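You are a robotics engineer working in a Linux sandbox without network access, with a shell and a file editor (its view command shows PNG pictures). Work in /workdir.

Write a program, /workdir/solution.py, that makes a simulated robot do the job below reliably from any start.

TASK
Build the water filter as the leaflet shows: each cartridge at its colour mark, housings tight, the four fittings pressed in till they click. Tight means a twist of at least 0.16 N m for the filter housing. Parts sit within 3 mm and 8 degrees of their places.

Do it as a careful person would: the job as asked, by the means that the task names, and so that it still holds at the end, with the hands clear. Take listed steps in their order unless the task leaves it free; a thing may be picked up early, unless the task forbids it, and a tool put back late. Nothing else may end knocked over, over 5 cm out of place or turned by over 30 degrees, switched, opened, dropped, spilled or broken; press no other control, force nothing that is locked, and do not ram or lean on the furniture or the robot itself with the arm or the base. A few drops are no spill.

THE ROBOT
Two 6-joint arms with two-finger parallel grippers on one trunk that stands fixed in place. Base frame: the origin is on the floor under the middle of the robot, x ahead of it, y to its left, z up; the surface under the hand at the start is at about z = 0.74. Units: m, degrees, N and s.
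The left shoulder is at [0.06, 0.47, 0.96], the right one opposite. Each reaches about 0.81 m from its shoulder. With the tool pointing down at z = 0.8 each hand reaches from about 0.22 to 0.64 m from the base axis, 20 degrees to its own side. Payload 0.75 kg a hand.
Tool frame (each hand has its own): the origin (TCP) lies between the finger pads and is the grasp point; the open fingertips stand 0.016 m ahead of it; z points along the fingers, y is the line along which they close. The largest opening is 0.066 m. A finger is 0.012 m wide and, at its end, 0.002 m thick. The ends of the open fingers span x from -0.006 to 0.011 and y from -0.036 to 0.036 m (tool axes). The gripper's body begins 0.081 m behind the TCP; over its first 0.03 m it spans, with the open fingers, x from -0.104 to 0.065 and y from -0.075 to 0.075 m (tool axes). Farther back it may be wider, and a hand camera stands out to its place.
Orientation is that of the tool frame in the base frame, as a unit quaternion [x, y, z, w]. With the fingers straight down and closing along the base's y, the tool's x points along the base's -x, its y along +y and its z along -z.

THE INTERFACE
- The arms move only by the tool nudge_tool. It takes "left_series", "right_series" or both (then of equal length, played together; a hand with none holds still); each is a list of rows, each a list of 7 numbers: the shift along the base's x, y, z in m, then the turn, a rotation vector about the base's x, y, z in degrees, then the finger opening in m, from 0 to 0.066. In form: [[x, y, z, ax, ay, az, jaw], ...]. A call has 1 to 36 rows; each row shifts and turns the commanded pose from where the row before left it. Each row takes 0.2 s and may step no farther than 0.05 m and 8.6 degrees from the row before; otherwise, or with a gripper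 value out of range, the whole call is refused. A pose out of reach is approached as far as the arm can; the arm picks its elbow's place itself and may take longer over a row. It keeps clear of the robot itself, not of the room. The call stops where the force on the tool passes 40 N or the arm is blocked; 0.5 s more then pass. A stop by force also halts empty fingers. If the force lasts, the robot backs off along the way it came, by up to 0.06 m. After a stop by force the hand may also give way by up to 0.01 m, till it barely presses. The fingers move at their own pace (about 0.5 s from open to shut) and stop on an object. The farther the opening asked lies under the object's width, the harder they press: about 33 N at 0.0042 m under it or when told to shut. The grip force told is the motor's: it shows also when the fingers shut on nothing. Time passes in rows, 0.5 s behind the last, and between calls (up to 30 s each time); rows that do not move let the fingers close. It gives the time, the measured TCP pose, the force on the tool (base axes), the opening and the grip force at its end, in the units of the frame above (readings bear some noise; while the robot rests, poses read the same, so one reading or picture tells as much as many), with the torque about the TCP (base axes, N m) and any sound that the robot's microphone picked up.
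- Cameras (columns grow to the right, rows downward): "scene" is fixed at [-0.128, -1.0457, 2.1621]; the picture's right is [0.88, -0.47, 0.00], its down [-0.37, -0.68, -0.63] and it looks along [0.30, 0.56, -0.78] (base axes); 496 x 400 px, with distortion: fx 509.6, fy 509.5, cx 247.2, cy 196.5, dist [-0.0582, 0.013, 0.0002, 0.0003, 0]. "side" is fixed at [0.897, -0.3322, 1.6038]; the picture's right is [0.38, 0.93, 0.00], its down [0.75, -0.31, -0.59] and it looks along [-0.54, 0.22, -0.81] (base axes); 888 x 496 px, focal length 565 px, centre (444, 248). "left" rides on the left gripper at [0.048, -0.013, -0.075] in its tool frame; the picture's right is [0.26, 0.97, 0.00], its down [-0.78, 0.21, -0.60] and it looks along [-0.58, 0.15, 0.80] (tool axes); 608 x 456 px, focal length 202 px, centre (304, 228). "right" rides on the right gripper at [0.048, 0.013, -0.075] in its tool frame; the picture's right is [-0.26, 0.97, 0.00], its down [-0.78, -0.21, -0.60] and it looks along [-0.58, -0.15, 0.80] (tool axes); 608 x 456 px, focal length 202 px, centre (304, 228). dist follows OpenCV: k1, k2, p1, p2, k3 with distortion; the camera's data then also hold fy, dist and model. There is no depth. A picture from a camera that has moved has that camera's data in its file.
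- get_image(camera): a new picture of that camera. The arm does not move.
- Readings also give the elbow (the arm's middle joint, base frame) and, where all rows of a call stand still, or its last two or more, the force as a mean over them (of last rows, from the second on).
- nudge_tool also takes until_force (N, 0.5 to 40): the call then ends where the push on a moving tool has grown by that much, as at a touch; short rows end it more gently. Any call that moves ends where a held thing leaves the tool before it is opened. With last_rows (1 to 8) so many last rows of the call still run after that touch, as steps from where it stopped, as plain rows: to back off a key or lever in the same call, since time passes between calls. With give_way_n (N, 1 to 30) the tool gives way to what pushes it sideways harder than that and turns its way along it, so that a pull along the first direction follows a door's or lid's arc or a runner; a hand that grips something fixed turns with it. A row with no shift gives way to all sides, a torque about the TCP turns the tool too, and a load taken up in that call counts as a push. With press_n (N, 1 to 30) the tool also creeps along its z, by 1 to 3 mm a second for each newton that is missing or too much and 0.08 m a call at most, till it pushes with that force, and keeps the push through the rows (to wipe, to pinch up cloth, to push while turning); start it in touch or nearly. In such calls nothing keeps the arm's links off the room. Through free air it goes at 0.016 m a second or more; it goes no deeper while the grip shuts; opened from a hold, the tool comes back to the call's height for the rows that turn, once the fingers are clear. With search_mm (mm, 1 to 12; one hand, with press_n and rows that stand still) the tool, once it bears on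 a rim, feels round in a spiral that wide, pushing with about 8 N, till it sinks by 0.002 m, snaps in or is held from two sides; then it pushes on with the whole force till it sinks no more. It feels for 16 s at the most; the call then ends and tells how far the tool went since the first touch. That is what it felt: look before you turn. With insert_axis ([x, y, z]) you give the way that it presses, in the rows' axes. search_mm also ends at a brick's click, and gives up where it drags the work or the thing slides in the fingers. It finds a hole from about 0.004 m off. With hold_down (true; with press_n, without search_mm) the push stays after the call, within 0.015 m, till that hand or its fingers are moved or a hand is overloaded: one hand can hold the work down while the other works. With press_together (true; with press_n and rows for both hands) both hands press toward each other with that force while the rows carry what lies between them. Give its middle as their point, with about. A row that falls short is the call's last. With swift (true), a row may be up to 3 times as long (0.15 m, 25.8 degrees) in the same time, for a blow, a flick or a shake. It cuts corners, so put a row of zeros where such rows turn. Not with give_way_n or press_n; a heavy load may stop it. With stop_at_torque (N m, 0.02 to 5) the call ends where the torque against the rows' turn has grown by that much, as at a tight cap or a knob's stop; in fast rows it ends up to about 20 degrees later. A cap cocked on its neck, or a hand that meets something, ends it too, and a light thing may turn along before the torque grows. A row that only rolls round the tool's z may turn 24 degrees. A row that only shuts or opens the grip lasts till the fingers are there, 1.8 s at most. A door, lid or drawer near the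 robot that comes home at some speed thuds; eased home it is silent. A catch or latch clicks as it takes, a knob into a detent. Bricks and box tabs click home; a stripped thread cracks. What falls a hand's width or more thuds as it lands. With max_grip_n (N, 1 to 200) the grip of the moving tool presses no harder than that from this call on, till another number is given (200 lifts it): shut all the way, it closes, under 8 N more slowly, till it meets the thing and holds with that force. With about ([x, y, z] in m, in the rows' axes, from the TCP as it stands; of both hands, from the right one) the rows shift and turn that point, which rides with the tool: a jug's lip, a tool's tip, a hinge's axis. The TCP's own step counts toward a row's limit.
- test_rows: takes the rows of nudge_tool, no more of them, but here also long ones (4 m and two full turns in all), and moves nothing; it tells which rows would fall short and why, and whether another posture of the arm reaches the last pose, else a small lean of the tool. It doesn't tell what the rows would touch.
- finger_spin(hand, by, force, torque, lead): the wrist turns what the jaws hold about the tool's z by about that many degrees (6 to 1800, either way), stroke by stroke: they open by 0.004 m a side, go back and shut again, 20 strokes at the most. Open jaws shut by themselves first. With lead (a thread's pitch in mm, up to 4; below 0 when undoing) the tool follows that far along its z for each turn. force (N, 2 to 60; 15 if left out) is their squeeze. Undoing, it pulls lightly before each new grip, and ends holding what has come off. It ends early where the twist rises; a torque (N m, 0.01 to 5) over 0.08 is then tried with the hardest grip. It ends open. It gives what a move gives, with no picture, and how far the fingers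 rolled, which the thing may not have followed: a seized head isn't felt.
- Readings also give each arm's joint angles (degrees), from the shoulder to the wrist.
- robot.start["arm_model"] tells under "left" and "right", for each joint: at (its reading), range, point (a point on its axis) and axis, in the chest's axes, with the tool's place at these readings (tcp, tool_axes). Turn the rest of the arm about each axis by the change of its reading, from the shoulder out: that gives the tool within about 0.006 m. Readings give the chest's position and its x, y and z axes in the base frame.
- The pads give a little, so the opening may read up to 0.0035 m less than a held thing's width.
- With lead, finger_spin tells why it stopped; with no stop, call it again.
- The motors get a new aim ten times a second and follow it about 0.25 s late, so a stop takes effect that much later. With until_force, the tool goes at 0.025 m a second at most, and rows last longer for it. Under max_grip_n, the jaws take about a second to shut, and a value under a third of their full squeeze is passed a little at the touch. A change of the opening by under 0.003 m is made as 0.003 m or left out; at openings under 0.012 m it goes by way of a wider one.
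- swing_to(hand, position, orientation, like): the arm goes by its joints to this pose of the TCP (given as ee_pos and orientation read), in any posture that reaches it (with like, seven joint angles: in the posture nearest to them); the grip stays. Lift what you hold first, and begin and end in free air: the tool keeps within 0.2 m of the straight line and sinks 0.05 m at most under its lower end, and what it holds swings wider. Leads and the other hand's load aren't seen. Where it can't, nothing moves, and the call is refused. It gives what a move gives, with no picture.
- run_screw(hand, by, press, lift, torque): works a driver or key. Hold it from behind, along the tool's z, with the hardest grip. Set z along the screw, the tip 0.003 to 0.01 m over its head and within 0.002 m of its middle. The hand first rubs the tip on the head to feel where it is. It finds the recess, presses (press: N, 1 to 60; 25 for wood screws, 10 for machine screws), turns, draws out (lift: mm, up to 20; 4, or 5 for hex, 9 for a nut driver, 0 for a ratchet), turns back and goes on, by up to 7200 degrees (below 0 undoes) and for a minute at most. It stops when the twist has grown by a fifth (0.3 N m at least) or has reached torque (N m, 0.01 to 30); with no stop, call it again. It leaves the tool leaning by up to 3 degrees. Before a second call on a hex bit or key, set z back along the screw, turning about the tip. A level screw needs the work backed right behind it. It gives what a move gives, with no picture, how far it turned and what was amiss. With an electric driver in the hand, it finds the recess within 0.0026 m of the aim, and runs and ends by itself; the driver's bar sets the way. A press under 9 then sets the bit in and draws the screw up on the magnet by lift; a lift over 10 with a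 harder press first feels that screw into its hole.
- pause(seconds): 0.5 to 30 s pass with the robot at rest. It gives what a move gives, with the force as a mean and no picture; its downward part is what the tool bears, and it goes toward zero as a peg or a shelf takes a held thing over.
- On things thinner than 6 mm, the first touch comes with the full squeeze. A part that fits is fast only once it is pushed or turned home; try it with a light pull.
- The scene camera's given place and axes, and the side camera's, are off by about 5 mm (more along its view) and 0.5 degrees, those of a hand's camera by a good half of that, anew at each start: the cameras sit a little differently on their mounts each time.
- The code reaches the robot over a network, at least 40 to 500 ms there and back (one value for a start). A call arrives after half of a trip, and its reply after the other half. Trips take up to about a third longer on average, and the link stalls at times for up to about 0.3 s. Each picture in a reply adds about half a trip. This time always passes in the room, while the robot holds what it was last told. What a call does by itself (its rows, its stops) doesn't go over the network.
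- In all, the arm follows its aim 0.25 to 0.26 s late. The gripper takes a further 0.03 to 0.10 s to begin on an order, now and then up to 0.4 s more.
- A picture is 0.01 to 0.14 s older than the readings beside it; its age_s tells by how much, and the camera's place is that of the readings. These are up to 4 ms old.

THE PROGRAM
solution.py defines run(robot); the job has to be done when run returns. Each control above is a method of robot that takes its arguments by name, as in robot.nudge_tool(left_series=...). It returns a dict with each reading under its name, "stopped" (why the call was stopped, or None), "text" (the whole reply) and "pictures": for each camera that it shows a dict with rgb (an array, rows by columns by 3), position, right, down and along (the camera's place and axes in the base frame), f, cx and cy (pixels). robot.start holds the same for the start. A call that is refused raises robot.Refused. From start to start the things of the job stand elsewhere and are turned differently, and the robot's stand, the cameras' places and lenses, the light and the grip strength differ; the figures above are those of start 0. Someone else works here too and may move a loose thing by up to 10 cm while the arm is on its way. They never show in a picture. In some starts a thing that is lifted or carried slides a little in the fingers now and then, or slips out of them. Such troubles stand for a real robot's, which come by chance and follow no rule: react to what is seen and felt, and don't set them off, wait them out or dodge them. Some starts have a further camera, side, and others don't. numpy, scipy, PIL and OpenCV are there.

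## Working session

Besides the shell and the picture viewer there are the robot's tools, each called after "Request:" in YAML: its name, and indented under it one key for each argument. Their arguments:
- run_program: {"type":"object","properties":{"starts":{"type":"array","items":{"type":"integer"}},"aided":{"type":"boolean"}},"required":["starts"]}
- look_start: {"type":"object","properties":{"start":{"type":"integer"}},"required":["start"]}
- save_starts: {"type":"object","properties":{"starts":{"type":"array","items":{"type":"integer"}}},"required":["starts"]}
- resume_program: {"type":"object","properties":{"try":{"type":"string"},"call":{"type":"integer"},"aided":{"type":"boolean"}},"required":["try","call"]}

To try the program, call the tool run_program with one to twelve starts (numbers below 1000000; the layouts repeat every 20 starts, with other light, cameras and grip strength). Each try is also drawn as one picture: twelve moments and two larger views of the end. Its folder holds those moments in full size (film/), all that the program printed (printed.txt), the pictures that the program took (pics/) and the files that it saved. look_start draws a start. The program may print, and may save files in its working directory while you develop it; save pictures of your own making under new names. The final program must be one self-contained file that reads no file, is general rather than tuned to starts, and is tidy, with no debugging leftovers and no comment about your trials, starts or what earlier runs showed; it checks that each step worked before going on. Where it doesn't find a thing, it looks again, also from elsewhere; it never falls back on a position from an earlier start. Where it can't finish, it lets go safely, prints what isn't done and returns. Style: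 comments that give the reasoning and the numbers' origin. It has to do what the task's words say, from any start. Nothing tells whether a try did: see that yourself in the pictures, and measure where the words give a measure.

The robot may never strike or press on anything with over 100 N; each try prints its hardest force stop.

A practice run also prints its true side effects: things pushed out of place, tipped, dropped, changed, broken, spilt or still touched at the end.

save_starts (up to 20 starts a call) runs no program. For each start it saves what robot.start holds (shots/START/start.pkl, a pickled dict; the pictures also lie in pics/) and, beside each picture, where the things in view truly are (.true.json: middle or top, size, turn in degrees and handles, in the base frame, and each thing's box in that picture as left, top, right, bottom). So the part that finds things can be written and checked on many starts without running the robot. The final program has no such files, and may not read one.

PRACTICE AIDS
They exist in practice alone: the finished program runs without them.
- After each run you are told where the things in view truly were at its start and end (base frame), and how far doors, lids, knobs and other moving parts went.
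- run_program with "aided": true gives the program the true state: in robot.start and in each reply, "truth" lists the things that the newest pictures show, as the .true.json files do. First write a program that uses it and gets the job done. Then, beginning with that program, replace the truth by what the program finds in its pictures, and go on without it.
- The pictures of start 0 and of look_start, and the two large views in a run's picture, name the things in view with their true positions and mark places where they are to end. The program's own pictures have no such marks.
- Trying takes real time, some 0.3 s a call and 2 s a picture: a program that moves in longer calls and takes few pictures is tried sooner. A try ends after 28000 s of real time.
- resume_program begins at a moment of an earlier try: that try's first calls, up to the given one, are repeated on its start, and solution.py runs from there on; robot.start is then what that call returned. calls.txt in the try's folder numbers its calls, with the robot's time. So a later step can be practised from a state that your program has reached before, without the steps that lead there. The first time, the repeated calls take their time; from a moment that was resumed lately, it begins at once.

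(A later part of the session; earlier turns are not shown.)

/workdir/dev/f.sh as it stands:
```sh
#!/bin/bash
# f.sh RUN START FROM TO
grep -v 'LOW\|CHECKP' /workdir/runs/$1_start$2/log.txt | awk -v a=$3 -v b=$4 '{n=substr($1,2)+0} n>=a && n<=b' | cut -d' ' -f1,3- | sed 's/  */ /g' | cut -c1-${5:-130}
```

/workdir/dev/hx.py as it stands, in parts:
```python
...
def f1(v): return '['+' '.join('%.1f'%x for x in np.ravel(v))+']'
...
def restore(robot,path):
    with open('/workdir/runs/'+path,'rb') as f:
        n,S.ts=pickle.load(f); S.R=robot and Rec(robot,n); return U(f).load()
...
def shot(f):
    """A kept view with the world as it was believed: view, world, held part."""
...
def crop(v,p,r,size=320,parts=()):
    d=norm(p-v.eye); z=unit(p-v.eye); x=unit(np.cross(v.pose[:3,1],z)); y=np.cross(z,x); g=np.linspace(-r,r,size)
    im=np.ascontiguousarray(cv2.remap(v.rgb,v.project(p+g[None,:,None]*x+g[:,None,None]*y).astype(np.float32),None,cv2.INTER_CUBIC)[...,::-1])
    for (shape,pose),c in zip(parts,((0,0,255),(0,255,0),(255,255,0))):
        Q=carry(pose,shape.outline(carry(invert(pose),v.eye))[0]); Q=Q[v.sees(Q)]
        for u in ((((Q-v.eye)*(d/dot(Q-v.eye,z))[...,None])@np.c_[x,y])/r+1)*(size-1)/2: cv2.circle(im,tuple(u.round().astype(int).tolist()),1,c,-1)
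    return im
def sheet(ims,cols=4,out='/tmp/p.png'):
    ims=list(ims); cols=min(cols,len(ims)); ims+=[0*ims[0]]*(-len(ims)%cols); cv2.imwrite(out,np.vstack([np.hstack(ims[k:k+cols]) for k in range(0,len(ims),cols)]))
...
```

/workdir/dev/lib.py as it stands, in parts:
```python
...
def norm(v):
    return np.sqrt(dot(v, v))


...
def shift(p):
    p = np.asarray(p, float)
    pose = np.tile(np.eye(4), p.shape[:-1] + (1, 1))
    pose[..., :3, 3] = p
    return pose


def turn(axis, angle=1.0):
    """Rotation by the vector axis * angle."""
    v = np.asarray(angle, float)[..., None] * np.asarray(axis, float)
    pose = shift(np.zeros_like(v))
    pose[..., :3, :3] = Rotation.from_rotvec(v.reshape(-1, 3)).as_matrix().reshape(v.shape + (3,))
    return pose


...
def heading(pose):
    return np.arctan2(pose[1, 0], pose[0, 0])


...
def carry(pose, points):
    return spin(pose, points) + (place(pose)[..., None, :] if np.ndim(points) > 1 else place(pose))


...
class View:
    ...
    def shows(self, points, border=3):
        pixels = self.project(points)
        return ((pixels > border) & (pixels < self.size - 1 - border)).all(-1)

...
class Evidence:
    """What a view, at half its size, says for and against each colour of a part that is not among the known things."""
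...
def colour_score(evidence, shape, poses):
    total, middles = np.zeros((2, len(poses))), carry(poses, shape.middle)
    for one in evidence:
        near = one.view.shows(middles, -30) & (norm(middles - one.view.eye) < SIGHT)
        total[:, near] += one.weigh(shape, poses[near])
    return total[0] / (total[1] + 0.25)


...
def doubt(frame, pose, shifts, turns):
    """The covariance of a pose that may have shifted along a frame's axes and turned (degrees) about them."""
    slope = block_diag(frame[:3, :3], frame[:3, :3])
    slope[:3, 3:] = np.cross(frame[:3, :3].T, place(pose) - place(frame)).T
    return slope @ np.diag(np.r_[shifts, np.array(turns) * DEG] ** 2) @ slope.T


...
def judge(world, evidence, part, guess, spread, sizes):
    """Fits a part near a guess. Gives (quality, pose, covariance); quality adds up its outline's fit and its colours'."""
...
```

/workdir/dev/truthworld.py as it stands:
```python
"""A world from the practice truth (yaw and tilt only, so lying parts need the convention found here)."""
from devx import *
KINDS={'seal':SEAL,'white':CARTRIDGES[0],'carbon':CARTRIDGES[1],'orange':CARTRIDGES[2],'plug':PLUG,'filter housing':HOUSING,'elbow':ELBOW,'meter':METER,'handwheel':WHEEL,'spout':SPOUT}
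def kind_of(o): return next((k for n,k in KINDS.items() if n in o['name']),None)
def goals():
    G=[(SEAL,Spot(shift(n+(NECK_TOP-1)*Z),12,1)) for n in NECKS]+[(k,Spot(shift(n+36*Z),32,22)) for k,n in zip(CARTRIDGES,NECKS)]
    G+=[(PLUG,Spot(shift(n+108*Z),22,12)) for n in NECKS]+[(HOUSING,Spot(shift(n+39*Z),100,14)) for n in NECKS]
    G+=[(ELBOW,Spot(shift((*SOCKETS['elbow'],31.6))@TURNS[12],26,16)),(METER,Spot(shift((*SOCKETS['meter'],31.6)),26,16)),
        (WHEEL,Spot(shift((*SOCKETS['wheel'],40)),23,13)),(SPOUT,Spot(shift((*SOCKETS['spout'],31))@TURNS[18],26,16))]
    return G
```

```bash
cd /workdir && dev/f.sh 032 73 92 130 170; echo; dev/f.sh 032 70 425 640 170 | grep -v sweep
```

```text
#93 confirm True 0.73 moved [0.6 -0.1 -0.1] T-B[-0.1 0.0 -0.0] t0/0
#95 hold w35.8 lean 15 T-B[0.8 0.9 -0.0] t0/0
#97 inhand 0.67/0.67 at [-20.9 376.3 29.3] moved [1.1 0.4 1.6] T-B[-0.6 -0.0 -0.3] t0/1 w35.8
#97 route black 0.6 left row 11 
#99 TROUBLE the left arm stopped: stopped in row 7 (left hand): the held thing left the tool; the commanded pose is now the measured one
#99 recover
#101 let go
#102 STEP bla3 [122.7 281.6 169.2] tilt 8 wall 1025
#106 hunted black cartridge q0.99 [120.5 343.7 19.0] T-B[1.0 -1.2 6.0] t79/90
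#106 route black 3.8 left row 76 
#108 confirm True 0.41 moved [0.1 -2.3 -0.0] T-B[0.9 1.1 6.0] t79/91
#110 hold w34.0 lean 34 T-B[1.0 1.6 5.9] t80/91
#112 hold w34.0 lean 34 T-B[0.5 -0.1 0.3] t80/99
#112 inhand 0.25/0.65 at [159.7 335.3 57.4] moved [0.1 1.9 6.0] T-B[0.5 -0.1 0.3] t80/99 w34.0
#112 TROUBLE no way to carry the black cartridge to its place
#112 recover
#113 TROUBLE no place to put down the black cartridge
#113 recover
#114 TROUBLE no place to put down the black cartridge
#114 recover
#115 TROUBLE no place to put down the black cartridge
#115 recover
#116 TROUBLE no place to put down the black cartridge
#116 recover
#117 TROUBLE no place to put down the black cartridge
#117 recover
#118 TROUBLE no place to put down the black cartridge
#118 PRINT Stopped: no place to put down the black cartridge.
#118 recover
#119 TROUBLE no place to put down the black cartridge
#119 recover
#120 TROUBLE no place to put down the black cartridge
#120 recover
#121 TROUBLE no place to put down the black cartridge
#121 recover
#122 TROUBLE no place to put down the black cartridge
#122 recover
#123 TROUBLE no place to put down the black cartridge
#123 recover
#124 TROUBLE no place to put down the black cartridge
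#124 recover
#125 TROUBLE no place to put down the black cartridge
#125 recover
#126 TROUBLE no place to put down the black cartridge
#128 let go
#129 PRINT Not done: orange cartridge, plug, plug, plug, housing, housing, housing, black cartridge, white cartridge, handwheel, elbow, meter, spout
#129 END cpu 132 wall 1308

#426 confirm True 0.92 moved [-0.3 1.5 0.0] T-B[-0.0 -0.5 -0.1] t90/90 y146/42
#431 hold w6.5 lean 0 T-B[0.2 -0.3 -0.1] t89/90 y145/42
#433 inhand 0.76/0.77 at [107.0 -278.3 36.7] moved [0.4 -0.6 0.6] T-B[0.5 -0.6 -1.1] t89/89 y116/42 w6.5
#433 route elbow 11.3 right row 0 
#437 TROUBLE the right arm stopped: stopped in row 30 (right hand): the force on the tool passed its limit at 62 N (the readings are from after the stop); the commanded p
#437 recover
#441 inhand 0.48/0.47 at [135.7 -222.6 36.2] moved [0.6 -1.0 0.3] T-B[1.0 0.6 -1.0] t91/90 y-174/-111 w6.5
#442 push 1 err [-1.5 -1.2 0.6 -0.1 0.1 0.2] T-B[0.2 0.2 -0.7] t90/90 y142/-112 Fz4.7 
#443 let go
#443 STEP elb12 [111.8 -221.3 8.0] tilt 90 wall 4462
#443 route elbow 11.5 right row 224 [([128, 73, 33], 0)] 
#445 confirm True 0.67 moved [-0.8 -1.7 0.2] T-B[-0.5 0.5 -0.2] t90/90 y-4/-113
#447 hold w32.0 lean 30 T-B[0.9 0.1 0.8] t90/90 y-156/-113
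#449 inhand 0.48/0.49 at [133.3 -223.0 36.5] moved [0.2 -0.5 0.9] T-B[-0.6 0.2 -0.5] t90/90 y-64/-113 w32.0
#449 route elbow 8.6 right row 113 [([128, 73, 33], 0)] 
#452 inhand 0.42/0.42 at [128.1 70.0 58.2] moved [0.3 -0.7 -0.3] T-B[-0.1 -0.5 0.4] t1/1 y-155/115 w32.0
#456 push 1.5 err [-0.4 0.5 1.2 -0.1 -0.1 0.4] T-B[0.3 -0.9 0.7] t1/0 y-155/115 Fz2.9 
#457 inhand 0.37/0.45 at [128.1 73.9 42.0] moved [0.3 0.2 0.2] T-B[0.0 -1.0 0.5] t1/0 y-155/115 w32.0
#458 push 1 err [0.0 0.6 0.4 -0.2 -0.1 0.1] T-B[-0.2 -1.0 0.1] t1/0 y-155/115 Fz3.5 
#459 let go
#459 route elbow 2.9 left row 30 
#462 confirm True 0.37 moved [1.1 0.0 -0.3] T-B[-0.2 0.6 0.8] t2/2 y-157/113
#464 hold w14.5 lean 44 T-B[0.3 0.2 0.8] t1/2 y-157/113
#466 inhand 0.40/0.39 at [127.9 74.6 59.9] moved [-0.3 1.0 -0.0] T-B[1.3 -0.3 0.4] t1/2 y-157/113 w14.5
#466 route elbow 0.9 left row 21 
#469 inhand 0.45/0.47 at [129.4 74.4 59.2] moved [0.2 0.0 -0.1] T-B[0.6 0.3 0.3] t2/0 y-90/-180 w14.5
#472 push 1.5 err [-1.0 -0.3 4.3 0.1 -0.2 0.1] T-B[0.7 0.7 0.6] t2/0 y-90/-180 Fz8.5 
#474 inhand 0.47/0.48 at [128.0 72.9 49.8] moved [0.3 -0.1 0.0] T-B[1.2 0.7 0.8] t2/1 y-90/-180 w14.5
#475 push 1.5 err [-0.7 0.4 -2.4 0.1 0.2 0.0] T-B[0.5 0.3 0.3] t1/0 y-90/-180 Fz2.3 
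#476 inhand 0.48/0.48 at [127.2 73.2 38.2] moved [-0.2 -0.1 0.0] T-B[0.7 0.4 0.3] t1/0 y-90/-180 w14.5
#477 push 5 err [-0.5 0.3 1.1 0.1 -0.1 0.2] T-B[0.4 0.6 -0.2] t1/0 y-90/-180 Fz9.0 
#478 sent l {'may_stop': True} {'heard': 'snap'}
#478 push 12 err [-0.7 0.4 0.1 0.4 0.0 -0.0] T-B[0.7 0.4 -0.2] t1/0 y-90/-180 Fz16.8 
#479 let go
#479 DONE elb12 in 136
#479 STEP met13 [5.0 -166.7 18.3] tilt 0 wall 4695
#479 route meter 1.7 right row 346 
#482 confirm True 0.42 moved [0.3 0.6 0.1] T-B[0.1 -0.3 -0.4] t0/0 y71/159
#485 hold w30.2 lean 30 T-B[-0.2 0.4 -0.4] t0/0 y71/159
#487 hold w30.2 lean 30 T-B[-0.3 0.4 -5.7] t0/4 y71/159
#487 inhand 0.20/0.36 at [7.3 -167.0 33.7] moved [0.4 -0.5 5.0] T-B[-0.3 0.4 -5.7] t0/4 y71/146 w30.2
#487 route meter 0.5 right row 347 
#490 hold w30.2 lean 34 T-B[1.1 -0.4 -0.1] t5/2 y-74/1
#490 inhand 0.50/0.65 at [131.0 -14.0 55.0] moved [1.1 -0.4 -4.7] T-B[1.1 -0.4 -0.1] t5/2 y-74/16 w30.2
#492 inhand 0.67/0.68 at [127.7 -16.9 57.2] moved [0.3 -0.1 0.1] T-B[0.7 -0.5 -0.2] t3/0 y-90/1 w30.2
#496 push 1.5 err [-0.9 1.6 0.7 0.2 0.2 0.4] T-B[0.6 -0.7 -0.3] t3/0 y-90/1 Fz2.5 
#497 inhand 0.66/0.67 at [127.8 -13.6 41.2] moved [0.0 0.1 -0.1] T-B[0.6 -0.8 -0.2] t3/0 y-90/-0 w30.2
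#498 push 5 err [-0.5 1.5 1.3 0.2 0.0 -0.1] T-B[0.1 -0.6 0.1] t2/0 y-90/0 Fz10.3 
#499 sent r {'may_stop': True} {'heard': 'snap'}
#499 push 12 err [-0.3 1.4 0.2 0.2 0.0 0.0] T-B[-0.1 -0.5 0.2] t1/0 y-89/0 Fz15.8 
#500 let go
#500 DONE met13 in 45
#500 STEP spo14 [190.4 -338.9 70.8] tilt 4 wall 4811
#508 hunted spout q0.88 [194.5 -338.6 70.8] T-B[-0.1 -1.8 0.2] t4/4 y-82/-82
#508 route spout 2.2 right row 193 
#510 confirm True 0.48 moved [0.0 0.0 0.0] T-B[-0.1 -1.8 0.2] t4/4 y-82/-82
#513 hold w8.5 lean 61 T-B[0.1 -2.1 0.2] t4/4 y-82/-82
#515 hold w8.8 lean 60 T-B[-2.4 -2.6 9.8] t4/6 y-79/-83
#515 inhand 0.21/0.41 at [196.7 -301.6 15.0] moved [2.5 2.6 -8.2] T-B[-2.4 -2.6 9.8] t4/6 y-79/-83 w8.8
#515 route spout 0.8 right row 193 
#518 inhand 0.31/0.37 at [202.3 -131.7 56.3] moved [0.0 0.0 0.0] T-B[-1.7 -2.5 9.6] t2/0 y-86/-90 w8.8
#521 push 1.5 err [0.1 -0.9 -1.4 -0.2 0.2 -0.3] T-B[-1.5 -2.4 10.3] t3/0 y-87/-90 Fz2.9 
#522 inhand 0.36/0.31 at [203.1 -132.9 38.7] moved [0.2 0.0 0.1] T-B[-1.7 -2.4 10.2] t3/0 y-87/-90 w8.8
#523 push 1 err [2.3 0.7 7.1 0.2 -1.2 0.1] T-B[-0.4 -2.0 10.9] t5/1 y-86/-90 Fz9.3 
#524 let go
#570 TROUBLE the spout is not to be found
#570 recover
#572 STEP spo14 [208.7 -161.1 105.7] tilt 1 wall 5233
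#582 hunted spout q0.13 [206.1 -161.6 105.7] T-B[27.3 34.2 -86.7] t96/1 y-89/-83
#582 route spout 1.8 right row 192 
#584 confirm False 0.18 moved [0.0 0.0 0.0] T-B[27.3 34.2 -86.7] t96/1 y-89/-83
#586 hold w0.0 lean 60 T-B[27.2 35.3 -86.7] t96/1 y-89/-83
#587 let go
#587 TROUBLE the spout does not come with the hand
#587 recover
#589 STEP spo14 [206.3 -162.7 105.7] tilt 1 wall 5324
#634 TROUBLE the spout is not to be found
#634 recover
#636 STEP spo14 [209.2 -161.1 105.7] tilt 1 wall 5596
```

```bash
cd /workdir && for d in runs/032_start*; do grep -v 'LOW\|CHECKP' $d/log.txt | awk -v s=${d##*start} '/STEP/{st=$4} /inhand/ && prev ~ /hold/ {split(prev,a," "); if (a[1]==$1) print s, st, $0} {prev=$0}' | sed 's/  */ /g' | cut -c1-170; done
```

```text
63 spo14 #555 t1437 inhand 0.16/0.39 at [192.5 -306.4 25.3] moved [0.9 1.5 1.6] T-B[-0.4 -2.7 -0.4] t5/3 y-83/-86 w8.7
63 spo14 #563 t1458 inhand 0.33/0.53 at [202.7 -130.6 39.1] moved [1.4 0.2 1.6] T-B[-0.9 -2.6 -2.7] t2/3 y-87/-92 w8.6
70 plu7 #169 t392 inhand 0.33/0.51 at [-20.2 341.9 25.9] moved [1.9 -0.7 -2.8] T-B[-1.6 2.2 2.4] t0/11 w24.3
70 hou10 #313 t744 inhand 0.20/0.36 at [188.1 116.4 52.4] moved [-0.1 1.4 -3.7] T-B[-0.8 -0.7 -0.4] t2/1 y96/-2 w49.3
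70 met13 #487 t1260 inhand 0.20/0.36 at [7.3 -167.0 33.7] moved [0.4 -0.5 5.0] T-B[-0.3 0.4 -5.7] t0/4 y71/146 w30.2
70 met13 #490 t1270 inhand 0.50/0.65 at [131.0 -14.0 55.0] moved [1.1 -0.4 -4.7] T-B[1.1 -0.4 -0.1] t5/2 y-74/16 w30.2
70 spo14 #515 t1324 inhand 0.21/0.41 at [196.7 -301.6 15.0] moved [2.5 2.6 -8.2] T-B[-2.4 -2.6 9.8] t4/6 y-79/-83 w8.8
72 plu7 #177 t412 inhand 0.34/0.49 at [184.1 115.0 127.8] moved [-1.9 -1.4 -1.8] T-B[2.5 0.9 2.3] t1/9 w24.3
73 sea2 #83 t226 inhand 0.37/0.49 at [187.5 -58.6 72.7] moved [-2.5 0.4 1.4] T-B[-0.0 1.0 1.3] t5/3 w3.6
73 bla3 #112 t296 inhand 0.25/0.65 at [159.7 335.3 57.4] moved [0.1 1.9 6.0] T-B[0.5 -0.1 0.3] t80/99 w34.0
74 bla3 #101 t259 inhand 0.28/0.53 at [189.4 26.4 61.9] moved [2.2 -0.7 -4.1] T-B[0.2 -0.8 -0.8] t1/1 w35.3
76 met13 #537 t1679 inhand 0.42/0.57 at [7.1 -197.3 29.5] moved [-1.6 0.7 2.4] T-B[-0.0 -0.6 -1.5] t1/2 y-40/52 w30.0
77 sea1 #69 t203 inhand 0.33/0.60 at [0.6 -0.5 42.4] moved [-0.5 -0.8 4.9] T-B[-0.8 0.7 -1.3] t10/8 w4.0
77 sea2 #144 t409 inhand 0.47/0.63 at [181.1 -56.4 65.2] moved [-1.1 1.0 -1.6] T-B[-0.2 0.0 0.8] t5/7 w2.7
77 plu8 #262 t679 inhand 0.39/0.58 at [180.0 -60.5 120.3] moved [5.9 -1.3 -8.2] T-B[-8.2 1.7 9.8] t1/8 w24.1
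77 elb12 #505 t1488 inhand 0.29/0.38 at [193.4 -124.5 39.5] moved [-0.3 0.7 -7.2] T-B[1.2 -2.0 6.4] t0/8 y-33/-35 w8.6
78 sea2 #94 t250 inhand 0.34/0.56 at [0.1 -1.0 40.5] moved [-1.7 -1.3 4.2] T-B[-0.2 1.4 -0.4] t8/8 w3.5
78 plu6 #184 t446 inhand 0.42/0.49 at [-25.8 252.2 28.2] moved [2.4 -1.6 1.4] T-B[-1.9 -0.6 -0.8] t2/15 w24.4
78 plu6 #215 t509 inhand 0.50/0.62 at [-1.8 254.5 30.4] moved [-0.4 -1.3 0.3] T-B[1.0 -0.5 0.5] t28/23 w25.3
78 plu8 #270 t613 inhand 0.26/0.47 at [4.1 192.8 25.7] moved [1.3 0.9 0.2] T-B[-1.8 -1.4 -1.4] t12/13 w24.2
78 plu8 #286 t640 inhand 0.42/0.55 at [188.0 -60.6 111.9] moved [0.1 -0.2 -2.1] T-B[-1.4 -2.2 2.2] t1/8 w24.2
```

```bash
cd /workdir && dev/f.sh 032 77 460 640 150 | grep -v sweep; echo; dev/f.sh 032 78 545 660 150 | grep -v sweep | head -60
```

```text
#473 let go
#475 DONE hou11 in 250
#475 STEP elb12 [255.3 -310.4 4.9] tilt 101 wall 4884
#475 TROUBLE no room to grasp the elbow
#475 make room for elbow
#485 hunted spout q0.57 [194.6 -338.6 70.8] T-B[-1.2 -1.8 0.2] t4/4 y-83/-82
#485 route spout 1.8 right row 157 
#488 confirm True 0.38 moved [0.0 0.0 0.0] T-B[-1.2 -1.8 0.2] t4/4 y-83/-82
#491 hold w8.6 lean 44 T-B[-0.1 -1.5 0.3] t4/4 y-83/-82
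#496 inhand 0.42/0.43 at [190.4 -305.0 26.9] moved [0.1 0.0 0.0] T-B[-1.4 -0.5 -0.7] t6/4 y-80/-82 w8.6
#496 route spout 0.7 right row 157 
#498 inhand 0.29/0.35 at [184.9 -127.6 60.5] moved [0.1 -0.0 0.0] T-B[-0.6 -2.1 -0.5] t5/1 y-32/-33 w8.6
#503 push 1.5 err [2.0 2.1 9.1 0.9 -1.0 0.1] T-B[0.8 -0.9 -1.3] t1/1 y-32/-33 Fz7.8 
#505 hold w8.6 lean 45 T-B[1.2 -2.0 6.4] t0/8 y-33/-35
#505 inhand 0.29/0.38 at [193.4 -124.5 39.5] moved [-0.3 0.7 -7.2] T-B[1.2 -2.0 6.4] t0/8 y-33/-35 w8.6
#509 push 1.5 err [-1.8 -0.2 -0.5 -0.3 0.2 0.2] T-B[1.7 -0.9 6.5] t9/0 y-31/-33 Fz4.3 
#510 inhand 0.36/0.36 at [182.0 -130.7 39.5] moved [0.1 0.0 0.0] T-B[1.6 -0.9 6.5] t9/0 y-31/-33 w8.6
#511 push 1 err [0.7 1.8 6.2 0.5 -0.4 0.1] T-B[3.2 -0.8 4.8] t12/1 y-32/-33 Fz5.7 
#512 let go
#512 route elbow 26.0 right row 491 [([4, -360, 14], 90), ([117, -10, 33], 0)] 
#514 confirm True 0.63 moved [1.7 -1.9 -0.1] T-B[-0.5 -0.2 -0.8] t106/102 y4/38
#517 hold w6.5 lean 22 T-B[-0.5 0.9 -0.8] t106/102 y3/38
#519 inhand 0.53/0.59 at [242.3 -300.1 41.9] moved [0.5 0.5 -0.1] T-B[-0.3 -0.2 0.2] t106/104 y3/41 w6.5
#519 route elbow 23.8 right row 491 [([4, -360, 14], 90), ([117, -10, 33], 0)] 
#522 inhand 0.43/0.50 at [4.0 -360.1 42.8] moved [-0.2 -0.6 -1.3] T-B[0.3 -0.6 -0.4] t92/91 y80/133 w6.5
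#523 push 1 err [-1.2 -0.3 -0.4 -0.3 0.4 -0.0] T-B[-0.3 -1.1 -0.5] t91/91 y81/133 Fz2.7 
#524 let go
#524 route elbow 11.3 right row 207 [([117, -10, 33], 0)] 
#526 confirm True 0.95 moved [0.0 -1.3 0.1] T-B[-0.5 -0.2 -0.1] t90/90 y-111/135
#529 hold w32.0 lean 15 T-B[0.4 -1.0 0.9] t90/90 y139/135
#531 inhand 0.72/0.80 at [5.5 -363.1 37.3] moved [0.9 -1.0 1.0] T-B[-1.3 0.0 -1.0] t90/91 y129/136 w32.0
#531 route elbow 8.6 right row 161 [([117, -11, 33], 0)] 
#533 inhand 0.37/0.40 at [114.1 -8.2 58.0] moved [0.4 0.9 -0.8] T-B[-1.3 -0.6 -0.5] t1/0 y-140/130 w32.0
#535 push 1.5 err [0.6 0.6 6.6 0.2 -0.6 -0.2] T-B[-2.0 -0.8 -0.8] t1/1 y-141/130 Fz5.8 
#537 inhand 0.34/0.39 at [116.6 -11.9 48.1] moved [0.2 -0.6 -0.3] T-B[-1.7 -0.3 -0.5] t0/1 y-141/130 w32.0
#541 push 1.5 err [2.4 -0.7 6.0 0.5 -0.8 -0.1] T-B[-2.2 -0.2 -0.3] t2/1 y-141/129 Fz6.6 
#546 push 1.5 err [2.5 -0.6 6.1 0.4 -0.7 -0.1] T-B[-1.5 -0.9 -0.3] t2/1 y-141/129 Fz6.1 
#550 push 1.5 err [1.6 0.4 6.9 0.3 -0.7 -0.1] T-B[-1.5 -0.7 -1.1] t2/1 y-141/130 Fz6.0 
#555 push 1.5 err [1.2 -2.1 0.3 0.0 -0.3 -0.0] T-B[-1.8 -0.0 -0.4] t3/0 y-141/130 Fz4.6 
#556 inhand 0.32/0.31 at [117.3 -10.5 40.8] moved [0.4 0.4 -0.2] T-B[-2.2 -0.4 -0.2] t3/1 y-141/130 w32.0
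#557 push 1 err [4.0 -0.6 6.7 0.5 -0.9 -0.1] T-B[-2.2 -0.5 -0.4] t3/1 y-141/129 Fz3.9 
#558 let go
#558 route elbow 2.1 left row 21 
#561 confirm True 0.48 moved [2.2 0.9 -0.6] T-B[-0.1 -1.8 -0.9] t0/1 y-134/135
#567 hold w14.6 lean 30 T-B[0.6 -1.1 0.1] t2/1 y-133/135
#569 inhand 0.35/0.37 at [115.1 -8.6 59.5] moved [0.4 -0.1 1.2] T-B[0.3 -1.1 -1.0] t2/1 y-133/135 w14.6
#569 route elbow 0.7 left row 21 
#571 inhand 0.49/0.49 at [116.2 78.3 57.1] moved [-0.5 0.2 -0.7] T-B[1.7 -0.2 -0.6] t1/0 y-92/176 w14.6
#574 push 1.5 err [0.3 0.0 -0.5 0.1 -0.1 0.2] T-B[2.1 -1.1 -0.6] t1/0 y-91/177 Fz2.6 
#575 inhand 0.44/0.48 at [118.9 78.0 40.3] moved [0.1 -0.1 0.2] T-B[2.1 -1.0 -0.8] t1/0 y-91/177 w14.6
#576 push 5 err [0.3 -0.2 2.0 -0.0 -0.2 0.1] T-B[1.5 -0.7 -0.1] t1/0 y-91/177 Fz9.3 
#577 sent l {'may_stop': True} {'heard': 'snap'}
#577 push 12 err [0.1 -0.1 0.7 -0.0 -0.2 0.0] T-B[1.6 -0.9 0.2] t0/0 y-92/176 Fz15.0 
#578 let go
#578 DONE elb12 in 256
#578 STEP met13 [258.1 -267.1 7.1] tilt 0 wall 5578
#578 route meter 13.2 right row 808 [([45, -290, 0], 0)] 
#581 confirm True 0.55 moved [1.0 0.1 0.2] T-B[-0.6 -0.4 -0.2] t0/0 y84/177
#586 hold w30.4 lean 46 T-B[0.9 0.6 0.8] t1/0 y84/177
#588 inhand 0.32/0.29 at [261.0 -267.8 15.8] moved [0.9 0.9 2.1] T-B[-0.0 -0.6 -0.8] t1/2 y84/177 w30.4
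#588 route meter 10.7 right row 915 [([45, -290, 0], 0)] 
#590 inhand 0.49/0.49 at [44.7 -292.1 28.0] moved [1.0 0.2 -0.7] T-B[-1.1 -0.3 -1.0] t1/1 y-51/42 w30.4
#592 push 1.5 err [-0.4 -0.3 -1.7 0.1 0.1 0.0] T-B[-0.2 -0.2 -0.3] t1/0 y-50/42 Fz1.2 
#593 inhand 0.44/0.46 at [44.7 -290.2 7.2] moved [0.0 -0.1 -0.0] T-B[-0.2 -0.1 -0.3] t1/1 y-50/42 w30.2
#594 push 1 err [-0.5 -0.2 0.4 -0.2 -0.0 -0.2] T-B[-0.1 -0.2 -0.5] t0/0 y-50/42 Fz2.8 
#595 let go
#595 route meter 4.6 right row 195 
#599 confirm True 0.41 moved [0.4 -1.6 1.2] T-B[-0.9 1.2 -1.3] t0/2 y-50/41
#599 LATE
#599 END cpu 120 wall 5700

#546 hold w32.2 lean 30 T-B[-0.2 -0.6 -0.5] t90/90 y28/34
#548 inhand 0.33/0.38 at [51.1 102.7 34.7] moved [-0.0 0.2 -0.2] T-B[-0.1 -0.8 -0.7] t90/90 y-3/34 w32.2
#548 route elbow 30.3 left row 203 [([60, 257, 8], 90), ([127, 71, 33], 0), ([37, -327, 8], 90), ([127, 71, 33], 0)] 
#550 inhand 0.50/0.50 at [60.3 257.0 37.0] moved [0.5 0.1 -0.1] T-B[0.5 0.6 -0.0] t90/90 y-57/-18 w32.2
#551 push 1 err [-0.8 0.3 0.3 -0.1 0.1 0.2] T-B[-0.1 0.2 -0.3] t90/90 y-40/-18 Fz3.8 
#552 let go
#552 route elbow 26.5 left row 209 [([127, 71, 33], 0), ([37, -327, 8], 90), ([127, 71, 33], 0)] 
#554 confirm True 0.88 moved [-0.7 1.0 0.1] T-B[-0.2 -0.5 -0.1] t90/90 y81/-18
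#556 hold w32.2 lean 30 T-B[0.2 -0.0 0.9] t90/90 y165/-18
#558 inhand 0.61/0.63 at [57.5 259.3 36.3] moved [0.3 0.8 0.6] T-B[0.2 -0.7 -0.3] t90/90 y164/-18 w32.2
#558 route elbow 23.8 left row 113 [([128, 71, 33], 0), ([37, -327, 8], 90), ([128, 71, 33], 0)] 
#560 inhand 0.42/0.43 at [129.2 69.6 59.6] moved [0.5 -0.9 -1.6] T-B[-1.4 -0.6 -0.0] t0/1 y-167/98 w32.2
#565 push 1.5 err [1.3 0.3 0.5 0.3 -0.3 0.0] T-B[-1.9 -0.4 -0.6] t1/0 y-167/99 Fz2.0 
#566 inhand 0.39/0.39 at [129.1 72.4 41.3] moved [0.1 0.6 0.3] T-B[-2.0 -1.0 -0.9] t1/1 y-167/99 w32.2
#567 push 1 err [1.6 1.4 0.5 -0.1 -0.3 0.1] T-B[-1.9 -1.3 -0.1] t0/0 y-167/99 Fz5.0 
#568 let go
#568 route elbow 17.8 right row 209 [([37, -327, 8], 90), ([127, 71, 33], 0)] 
#571 confirm True 0.39 moved [1.3 0.1 0.7] T-B[-1.4 -0.0 -0.2] t0/3 y-167/97
#576 hold w32.3 lean 57 T-B[-0.4 -0.8 -0.1] t0/3 y-167/97
#578 inhand 0.38/0.41 at [128.0 70.0 60.4] moved [0.9 -0.3 -0.4] T-B[-2.1 -0.9 0.1] t1/2 y-167/97 w32.3
#578 route elbow 14.3 right row 209 [([37, -327, 8], 90), ([127, 71, 33], 0)] 
#580 inhand 0.71/0.76 at [36.8 -326.9 36.8] moved [-0.3 0.4 0.4] T-B[-0.2 0.1 -0.6] t89/91 y56/-111 w32.3
#581 push 1 err [-0.2 -0.8 0.8 -0.0 -0.1 -0.0] T-B[0.3 -0.2 0.1] t88/90 y52/-111 Fz5.2 
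#582 let go
#582 route elbow 10.6 right row 163 [([127, 71, 33], 0)] 
#584 confirm True 0.85 moved [0.6 -0.7 0.1] T-B[-0.5 -0.3 -0.1] t90/90 y-3/-111
#589 hold w32.0 lean 46 T-B[0.2 0.8 -0.1] t90/90 y-59/-111
#591 inhand 0.61/0.66 at [38.4 -325.6 35.3] moved [0.5 1.5 0.3] T-B[-0.8 -0.9 -0.0] t90/91 y-35/-110 w32.0
#591 route elbow 8.3 right row 115 [([127, 70, 33], 0)] 
#593 inhand 0.37/0.36 at [126.1 71.4 57.7] moved [-0.5 0.9 -0.1] T-B[-1.2 -0.9 0.7] t1/1 y-139/131 w32.0
#597 push 1.5 err [1.0 0.2 1.8 -0.1 0.0 -0.0] T-B[-0.9 -0.7 0.1] t2/0 y-139/131 Fz1.3 
#598 inhand 0.30/0.31 at [127.1 70.2 40.8] moved [-0.7 -0.5 -1.6] T-B[-0.2 -0.2 -0.3] t3/0 y-139/131 w32.2
#599 push 1 err [-0.1 -0.6 -1.2 -0.3 0.1 0.0] T-B[0.2 0.0 1.7] t3/0 y-139/131 Fz3.3 
#600 let go
#600 route elbow 2.5 left row 21 
#603 confirm True 0.49 moved [1.3 1.3 0.4] T-B[-0.2 -1.0 0.1] t3/3 y-141/129
#608 hold w14.6 lean 33 T-B[-0.2 -1.0 0.1] t2/3 y-142/129
#610 inhand 0.35/0.35 at [127.8 71.3 59.7] moved [-0.1 -0.2 0.8] T-B[0.6 -0.1 -0.8] t2/3 y-142/129 w14.6
#610 route elbow 0.9 left row 21 
#612 inhand 0.47/0.47 at [129.0 70.3 60.5] moved [-0.3 -0.3 -0.8] T-B[0.1 -0.9 0.1] t1/1 y-90/-179 w14.5
#617 push 1.5 err [0.8 0.5 -0.5 -0.0 -0.2 -0.2] T-B[-0.2 -1.0 0.4] t1/0 y-91/-180 Fz2.5 
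#618 inhand 0.42/0.44 at [128.0 71.8 40.2] moved [-0.3 0.1 0.1] T-B[0.0 -1.1 0.3] t1/0 y-91/-180 w14.5
#619 push 5 err [0.1 0.5 1.3 0.1 -0.2 0.2] T-B[0.5 -1.2 0.7] t0/0 y-90/-179 Fz9.7 
#620 sent l {'may_stop': True} {'heard': 'snap'}
#620 push 12 err [0.8 0.3 0.1 -0.1 0.1 0.2] T-B[-0.1 -0.8 0.8] t0/0 y-91/-180 Fz15.4 
#621 let go
#621 DONE elb12 in 176
#621 STEP met13 [245.6 -302.1 18.2] tilt 0 wall 5504
#621 route meter 46.0 right row 1226 [([35, -229, 16], 90)] 3s
#622 TROUBLE no free way for the arm
#622 recover
#624 STEP met13 [245.6 -302.1 18.2] tilt 0 wall 5521
#624 route meter 51.7 right row 1226 [([59, -211, 22], 90)] 3s
#624 TROUBLE no free way for the arm
#624 recover
#626 STEP met13 [245.6 -302.1 18.2] tilt 0 wall 5531
#626 route meter 46.4 right row 1226 [([84, -106, 16], 90)] 2s
#626 TROUBLE no free way for the arm
#626 recover
#628 STEP met13 [245.6 -302.1 18.2] tilt 0 wall 5539
```

```bash
cd /workdir && cat dev/raw.py; cd dev; python3 raw.py 032_start70 433 440 'right_(ee|cont|joint|elbow)|left_(ee|elbow)|stopped' | cut -c1-700; grep -n '' ../runs/032_start70/calls.txt | sed -n 433,440p | cut -c1-200
```

```text
import sys;sys.path.insert(0,'/workdir/dev')
from hx import *
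run,a,b,pat=sys.argv[1],int(sys.argv[2]),int(sys.argv[3]),sys.argv[4]
R=recs(run); ts=true_stand(R[0][2])
for n,kw,r,k in R:
    if a<=k<=b:
        h='left' if ('left_series' in kw or kw.get('hand')=='left' or kw.get('camera')=='left') else 'right'
        T=[(o['name'][:8],f1(carry(ts,np.array(o['centre'])*1000)),o['tilt'],o['yaw'],o['foot_top_z']) for o in things(r) if re.search(pat,o['name'])] if 'truth' in r else ''
        print(k,n[:5],h[0],len(kw.get(h+'_series',[])),f1(carry(ts,np.array(r[h+'_ee_pos'])*1000)) if h+'_ee_pos' in r else '',r.get(h+'_contact_force'),r.get(h+'_grip_width'),r.get('heard',''),T)
433 get_i r 0  None None  []
434 nudge r 36 [71.2 -157.6 186.8] [-3.8, -2.3, -0.2] 0.0065  []
435 nudge r 36 [46.6 -8.6 241.4] [-2.8, -1.9, 1.0] 0.0065  []
436 nudge r 36 [118.8 66.2 154.0] [2.2, -0.5, 4.8] 0.0065  []
437 swing r 0 [118.7 66.2 154.0] [0.3, 0.7, 2.0] 0.0065  []
438 swing l 0 [-12.2 561.0 333.2] [0.9, -0.1, -1.7] 0.066  []
439 swing r 0 [118.6 66.2 154.0] [0.7, -0.2, -1.0] 0.0065  []
440 nudge r 25 [130.7 -219.4 46.8] [-4.2, -1.5, 1.3] 0.0065  []
433:433 1122.4 s get_image
434:434 1131.2 s nudge_tool
435:435 1139.1 s nudge_tool
436:436 1145.6 s nudge_tool
437:437 1146.4 s swing_to
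438:438 1147.2 s swing_to
439:439 1148.0 s swing_to
440:440 1154.0 s nudge_tool
```

```bash
cd /workdir/dev && python3 - <<'E'
from hx import *
fs=sorted(glob.glob('/workdir/runs/032_start61/v_*'))[:18]
ims=[]
for f in fs[2:18]:
    v,W,p=shot(f); im=cv2.resize(v.rgb[...,::-1],(400,300),interpolation=cv2.INTER_AREA); cv2.putText(im,f[-15:],(3,14),0,.5,(0,255,255)); ims.append(im)
sheet(ims)
E
```

```text
(no output)
```

View /tmp/p.png

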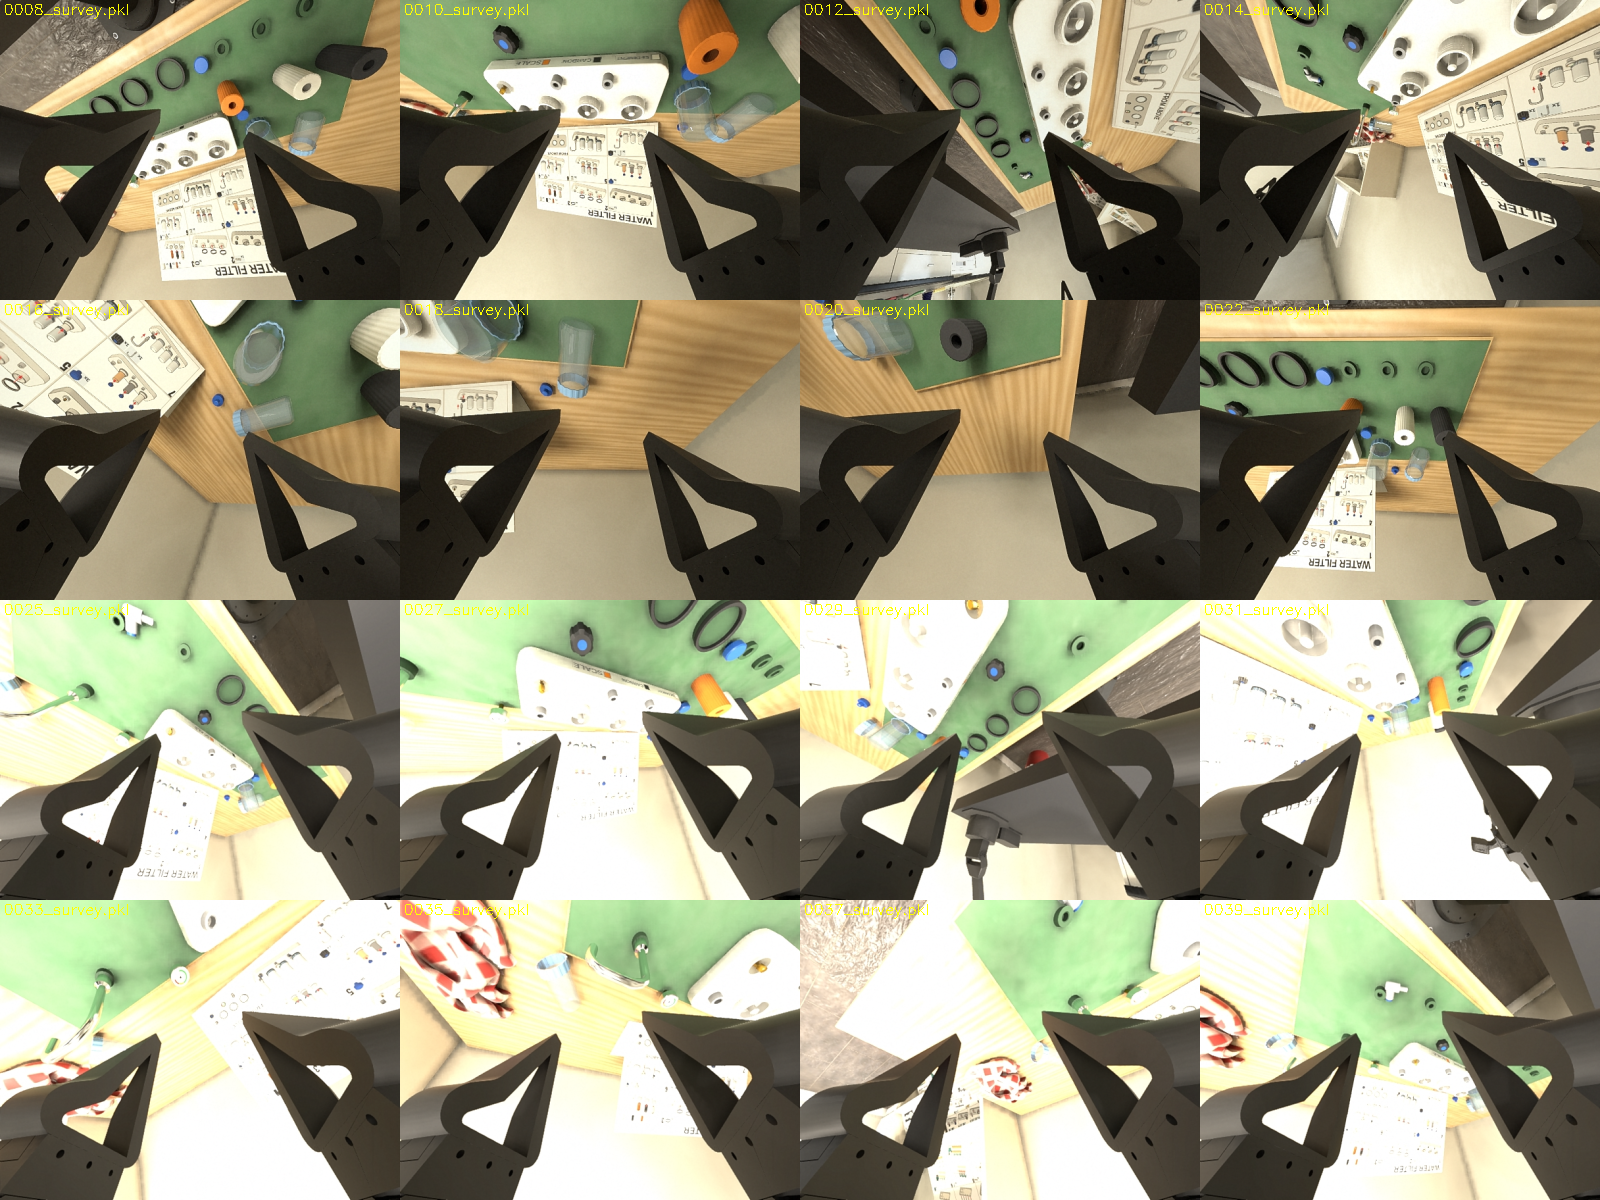

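```bash
cd /workdir/dev && cat truthworld.py | head -60; sed -n 1,60p devx.py | cut -c1-200
```

```text
"""A world from the practice truth (yaw and tilt only, so lying parts need the convention found here)."""
from devx import *
KINDS={'seal':SEAL,'white':CARTRIDGES[0],'carbon':CARTRIDGES[1],'orange':CARTRIDGES[2],'plug':PLUG,'filter housing':HOUSING,'elbow':ELBOW,'meter':METER,'handwheel':WHEEL,'spout':SPOUT}
def kind_of(o): return next((k for n,k in KINDS.items() if n in o['name']),None)
def goals():
    G=[(SEAL,Spot(shift(n+(NECK_TOP-1)*Z),12,1)) for n in NECKS]+[(k,Spot(shift(n+36*Z),32,22)) for k,n in zip(CARTRIDGES,NECKS)]
    G+=[(PLUG,Spot(shift(n+108*Z),22,12)) for n in NECKS]+[(HOUSING,Spot(shift(n+39*Z),100,14)) for n in NECKS]
    G+=[(ELBOW,Spot(shift((*SOCKETS['elbow'],31.6))@TURNS[12],26,16)),(METER,Spot(shift((*SOCKETS['meter'],31.6)),26,16)),
        (WHEEL,Spot(shift((*SOCKETS['wheel'],40)),23,13)),(SPOUT,Spot(shift((*SOCKETS['spout'],31))@TURNS[18],26,16))]
    return G
"""Practice helpers."""
import re,sys,pickle,time,json,glob
sys.path.insert(0,'/workdir/dev')
import lib
from lib import *
np.set_printoptions(precision=2,suppress=True,linewidth=220)
class Rec:
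    def __init__(s,robot,n=0):
        s._r=robot; s.start=robot.start; s.Refused=robot.Refused; s.f=open('rec.pkl','wb'); s.n=n; s.truth={}; s.t=0; s._d('start',{},robot.start)
    def _d(s,n,kw,r):
        r2=dict(r); r2['pictures']={k:{a:b for a,b in v.items() if a!='rgb'} for k,v in r.get('pictures',{}).items()}
        s.t=r.get('time',s.t); s.last=r
        pickle.dump((n,kw,r2,s.n),s.f); s.f.flush()
    def __getattr__(s,n):
        if n.startswith('_'): raise AttributeError(n)
        def call(**kw):
            r=getattr(s._r,n)(**kw); s.n+=1; s._d(n,kw,r); return r
        return call
    def __reduce__(s): return (int,(s.n,))
LOG=None
def log(*a):
    global LOG
    if LOG is None: LOG=open('log.txt','w')
    print(*a,file=LOG,flush=True)
def things(r):
    t=r['truth']; return t['things'] if isinstance(t,dict) else t
def true_stand(r):
    S={tuple(o['centre']) for o in things(r) if o['name']=='housing seal'}; assert len(S)==3
    c=np.mean(list(S),0)*1000; return shift([-c[0],-c[1],-751])
def ori(az,tilt,roll=0,p=(0,0,0)):
    return shift(p)@turn(Z,az*DEG)@turn(Y,(180-tilt)*DEG)@turn(Z,roll*DEG)
def jmove(a,T,**kw):
    q=a.joints(T); assert np.isfinite(q).all(),'reach'
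    return a.follow(np.linspace(a.q,q,30)[1:],**kw)
def bearing(a,p): d=np.array(p)-place(a.base()); return np.arctan2(d[1],d[0])/DEG
def st(a,T=None):
    r=a.reply;h=a.name;s='#%d t%.0f %s '%(a.robot.n,r['time'],h[0])
    if T is not None: d=difference(a.tool(),T); s+='err %s %s '%(d[:3].round(1),(d[3:]/DEG).round(1))
    else: s+='at %s '%place(a.tool()).round(1)
    s+='lag%s F%s Tz%.2f w%.1f g%.0f'%(((inverse(a.aim)-a.aim_for(a.q,0))/DEG).round(1),a.force.round(0),r[h+'_wrist_torque'][2],a.width,r[h+'_finger_force'])
    s=re.sub(r' +',' ',s).replace('[ ','[').replace(' ]',']').replace('. ',' ').replace('.]',']')
    known=('stops so far','time','stopped','text','truth','pictures','chest')
    ex={k:v for k,v in r.items() if not k.startswith(('left_','right_')+known) and 'joints allow' not in k}
    return s+(' STOP '+r['stopped'] if r['stopped'] else '')+(' '+str(ex) if ex else '')
def save(R,name,obj): pickle.dump((R.n,obj),open('ck_%s.pkl'%name,'wb')); log('CHECKPOINT',name,R.n)
def tr(R,stand,*names):
    return [(o['name'],carry(stand,np.array(o['centre'])*1000).round(1).tolist(),o['tilt'],o['yaw']) for o in things(R.last) if any(n in o['name'] for n in names)]
def park(a): a.follow(np.linspace(a.q,PARK,30)[1:])
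def truths(R,stand): return [dict(o,p=carry(stand,np.array(o['centre'])*1000)) for o in things(R.last)] if 'truth' in R.last else []
def keep(R,v,name,stand):
    pickle.dump((name,v.pose,v.tool,(v.image*255+.5).astype(np.uint8),truths(R,stand),v.fingers),open('v_%03d_%s.pkl'%(R.n,name),'wb'))
def loadview(f):
    name,pose,tool,rgb,T,*more=pickle.load(open(f,'rb')); v=View(dict(rgb=rgb,f=202.5,cx=304,cy=228),pose); v.tool=tool; v.things=T; v.name=name; v.rgb=rgb
    c,r=hand_balls(tool,66); v.fingers=more[0] if more else (c[:2*len(FINGER)],r[:2*len(FINGER)])
    return v
def boot(robot):
    R=Rec(robot); stand,share=find_board([View(p,camera_pose(p)) for c,p in robot.start['pictures'].items() if c in ('scene','side')])
    W=World(stand); A={h:Arm(R,h,W) for h in SIDES}; ts=true_stand(robot.start); V=[]
    for h,a in A.items(): v=a.look(); f=a.sight_fingers(v); log(h,'share %.2f fing %.2f'%(v.share,f)); park(a)
    for h,a in A.items():
```

```bash
cd /workdir/dev && cat > t.py <<'E'
from hx import *
job=restore(None,'032_start61/ck_0.pkl'); W=job.world
fs=[f for f in sorted(glob.glob('/workdir/runs/032_start61/v_*')) if 'survey' in f]
views=[]
for f in fs:
    v,_,_=shot(f); views.append(v); v.n=int(f.split('/v_')[1][:4])
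T=[o for v in views for o in v.things if 'filter housing' in o['name'] and o['p'][1]<0][0]; print(T)
part=min((p for p in W.parts if p.kind is HOUSING),key=lambda p:p.quality)
ims=[]
for name,vs in (('survey',views[2:18]),('hunt1',[v for v in views if 40<v.n<74])):
  best=None
  for yaw in range(0,360,30):
    g=shift(T['p'])@turn(Z,yaw*DEG)@turn(Y,91.3*DEG)@shift(-HOUSING.shape.middle)
    ev=[Evidence(v,W,part) for v in vs]
    r=judge(W,ev,part,g,doubt(shift(T['p']),g,(3,3,.1),(.2,.2,12)),(6,2.5,1.2))
    if best is None or r[0]>best[0]: best=r
  print(name,len(vs),'q%.2f'%best[0],'col %.2f'%colour_score(ev,part.shape,best[1][None])[0],f1(carry(best[1],part.shape.middle)-T['p']),heading(best[1]@turn(Y,-np.pi/2))/DEG)
  for v in vs:
    if v.shows(T['p']) and norm(v.eye-T['p'])<400:
        print('  ',v.n,'%.0f'%norm(v.eye-T['p']),'col %.2f'%colour_score([Evidence(v,W,part)],part.shape,best[1][None])[0],'share %.2f'%fit(W,[v],part,best[1],np.eye(6)*1e-6,(1.8,),creases=True)[0],v.gain if hasattr(v,'gain') else '')
        ims.append(crop(v,T['p'],80,parts=[(part.shape,best[1])]))
sheet(ims[:12])
E
python3 t.py
```

```text
{'name': 'filter housing', 'centre': [0.628, -0.297, 0.768], 'size': [0.056, 0.056, 0.098], 'yaw': 124.0, 'tilt': 91, 'foot_top_z': [0.729, 0.806], 'p': array([ 307., -407.,   17.])}
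survey 16 q0.12 col -0.10 [1.5 -2.9 -0.1] 28.227372052827544
   33 354 col -0.18 share 0.17 
   35 304 col -0.00 share 0.22 
hunt1 16 q0.13 col -0.15 [1.1 -2.4 0.0] 28.453757313398448
   71 353 col -0.14 share 0.20 
```

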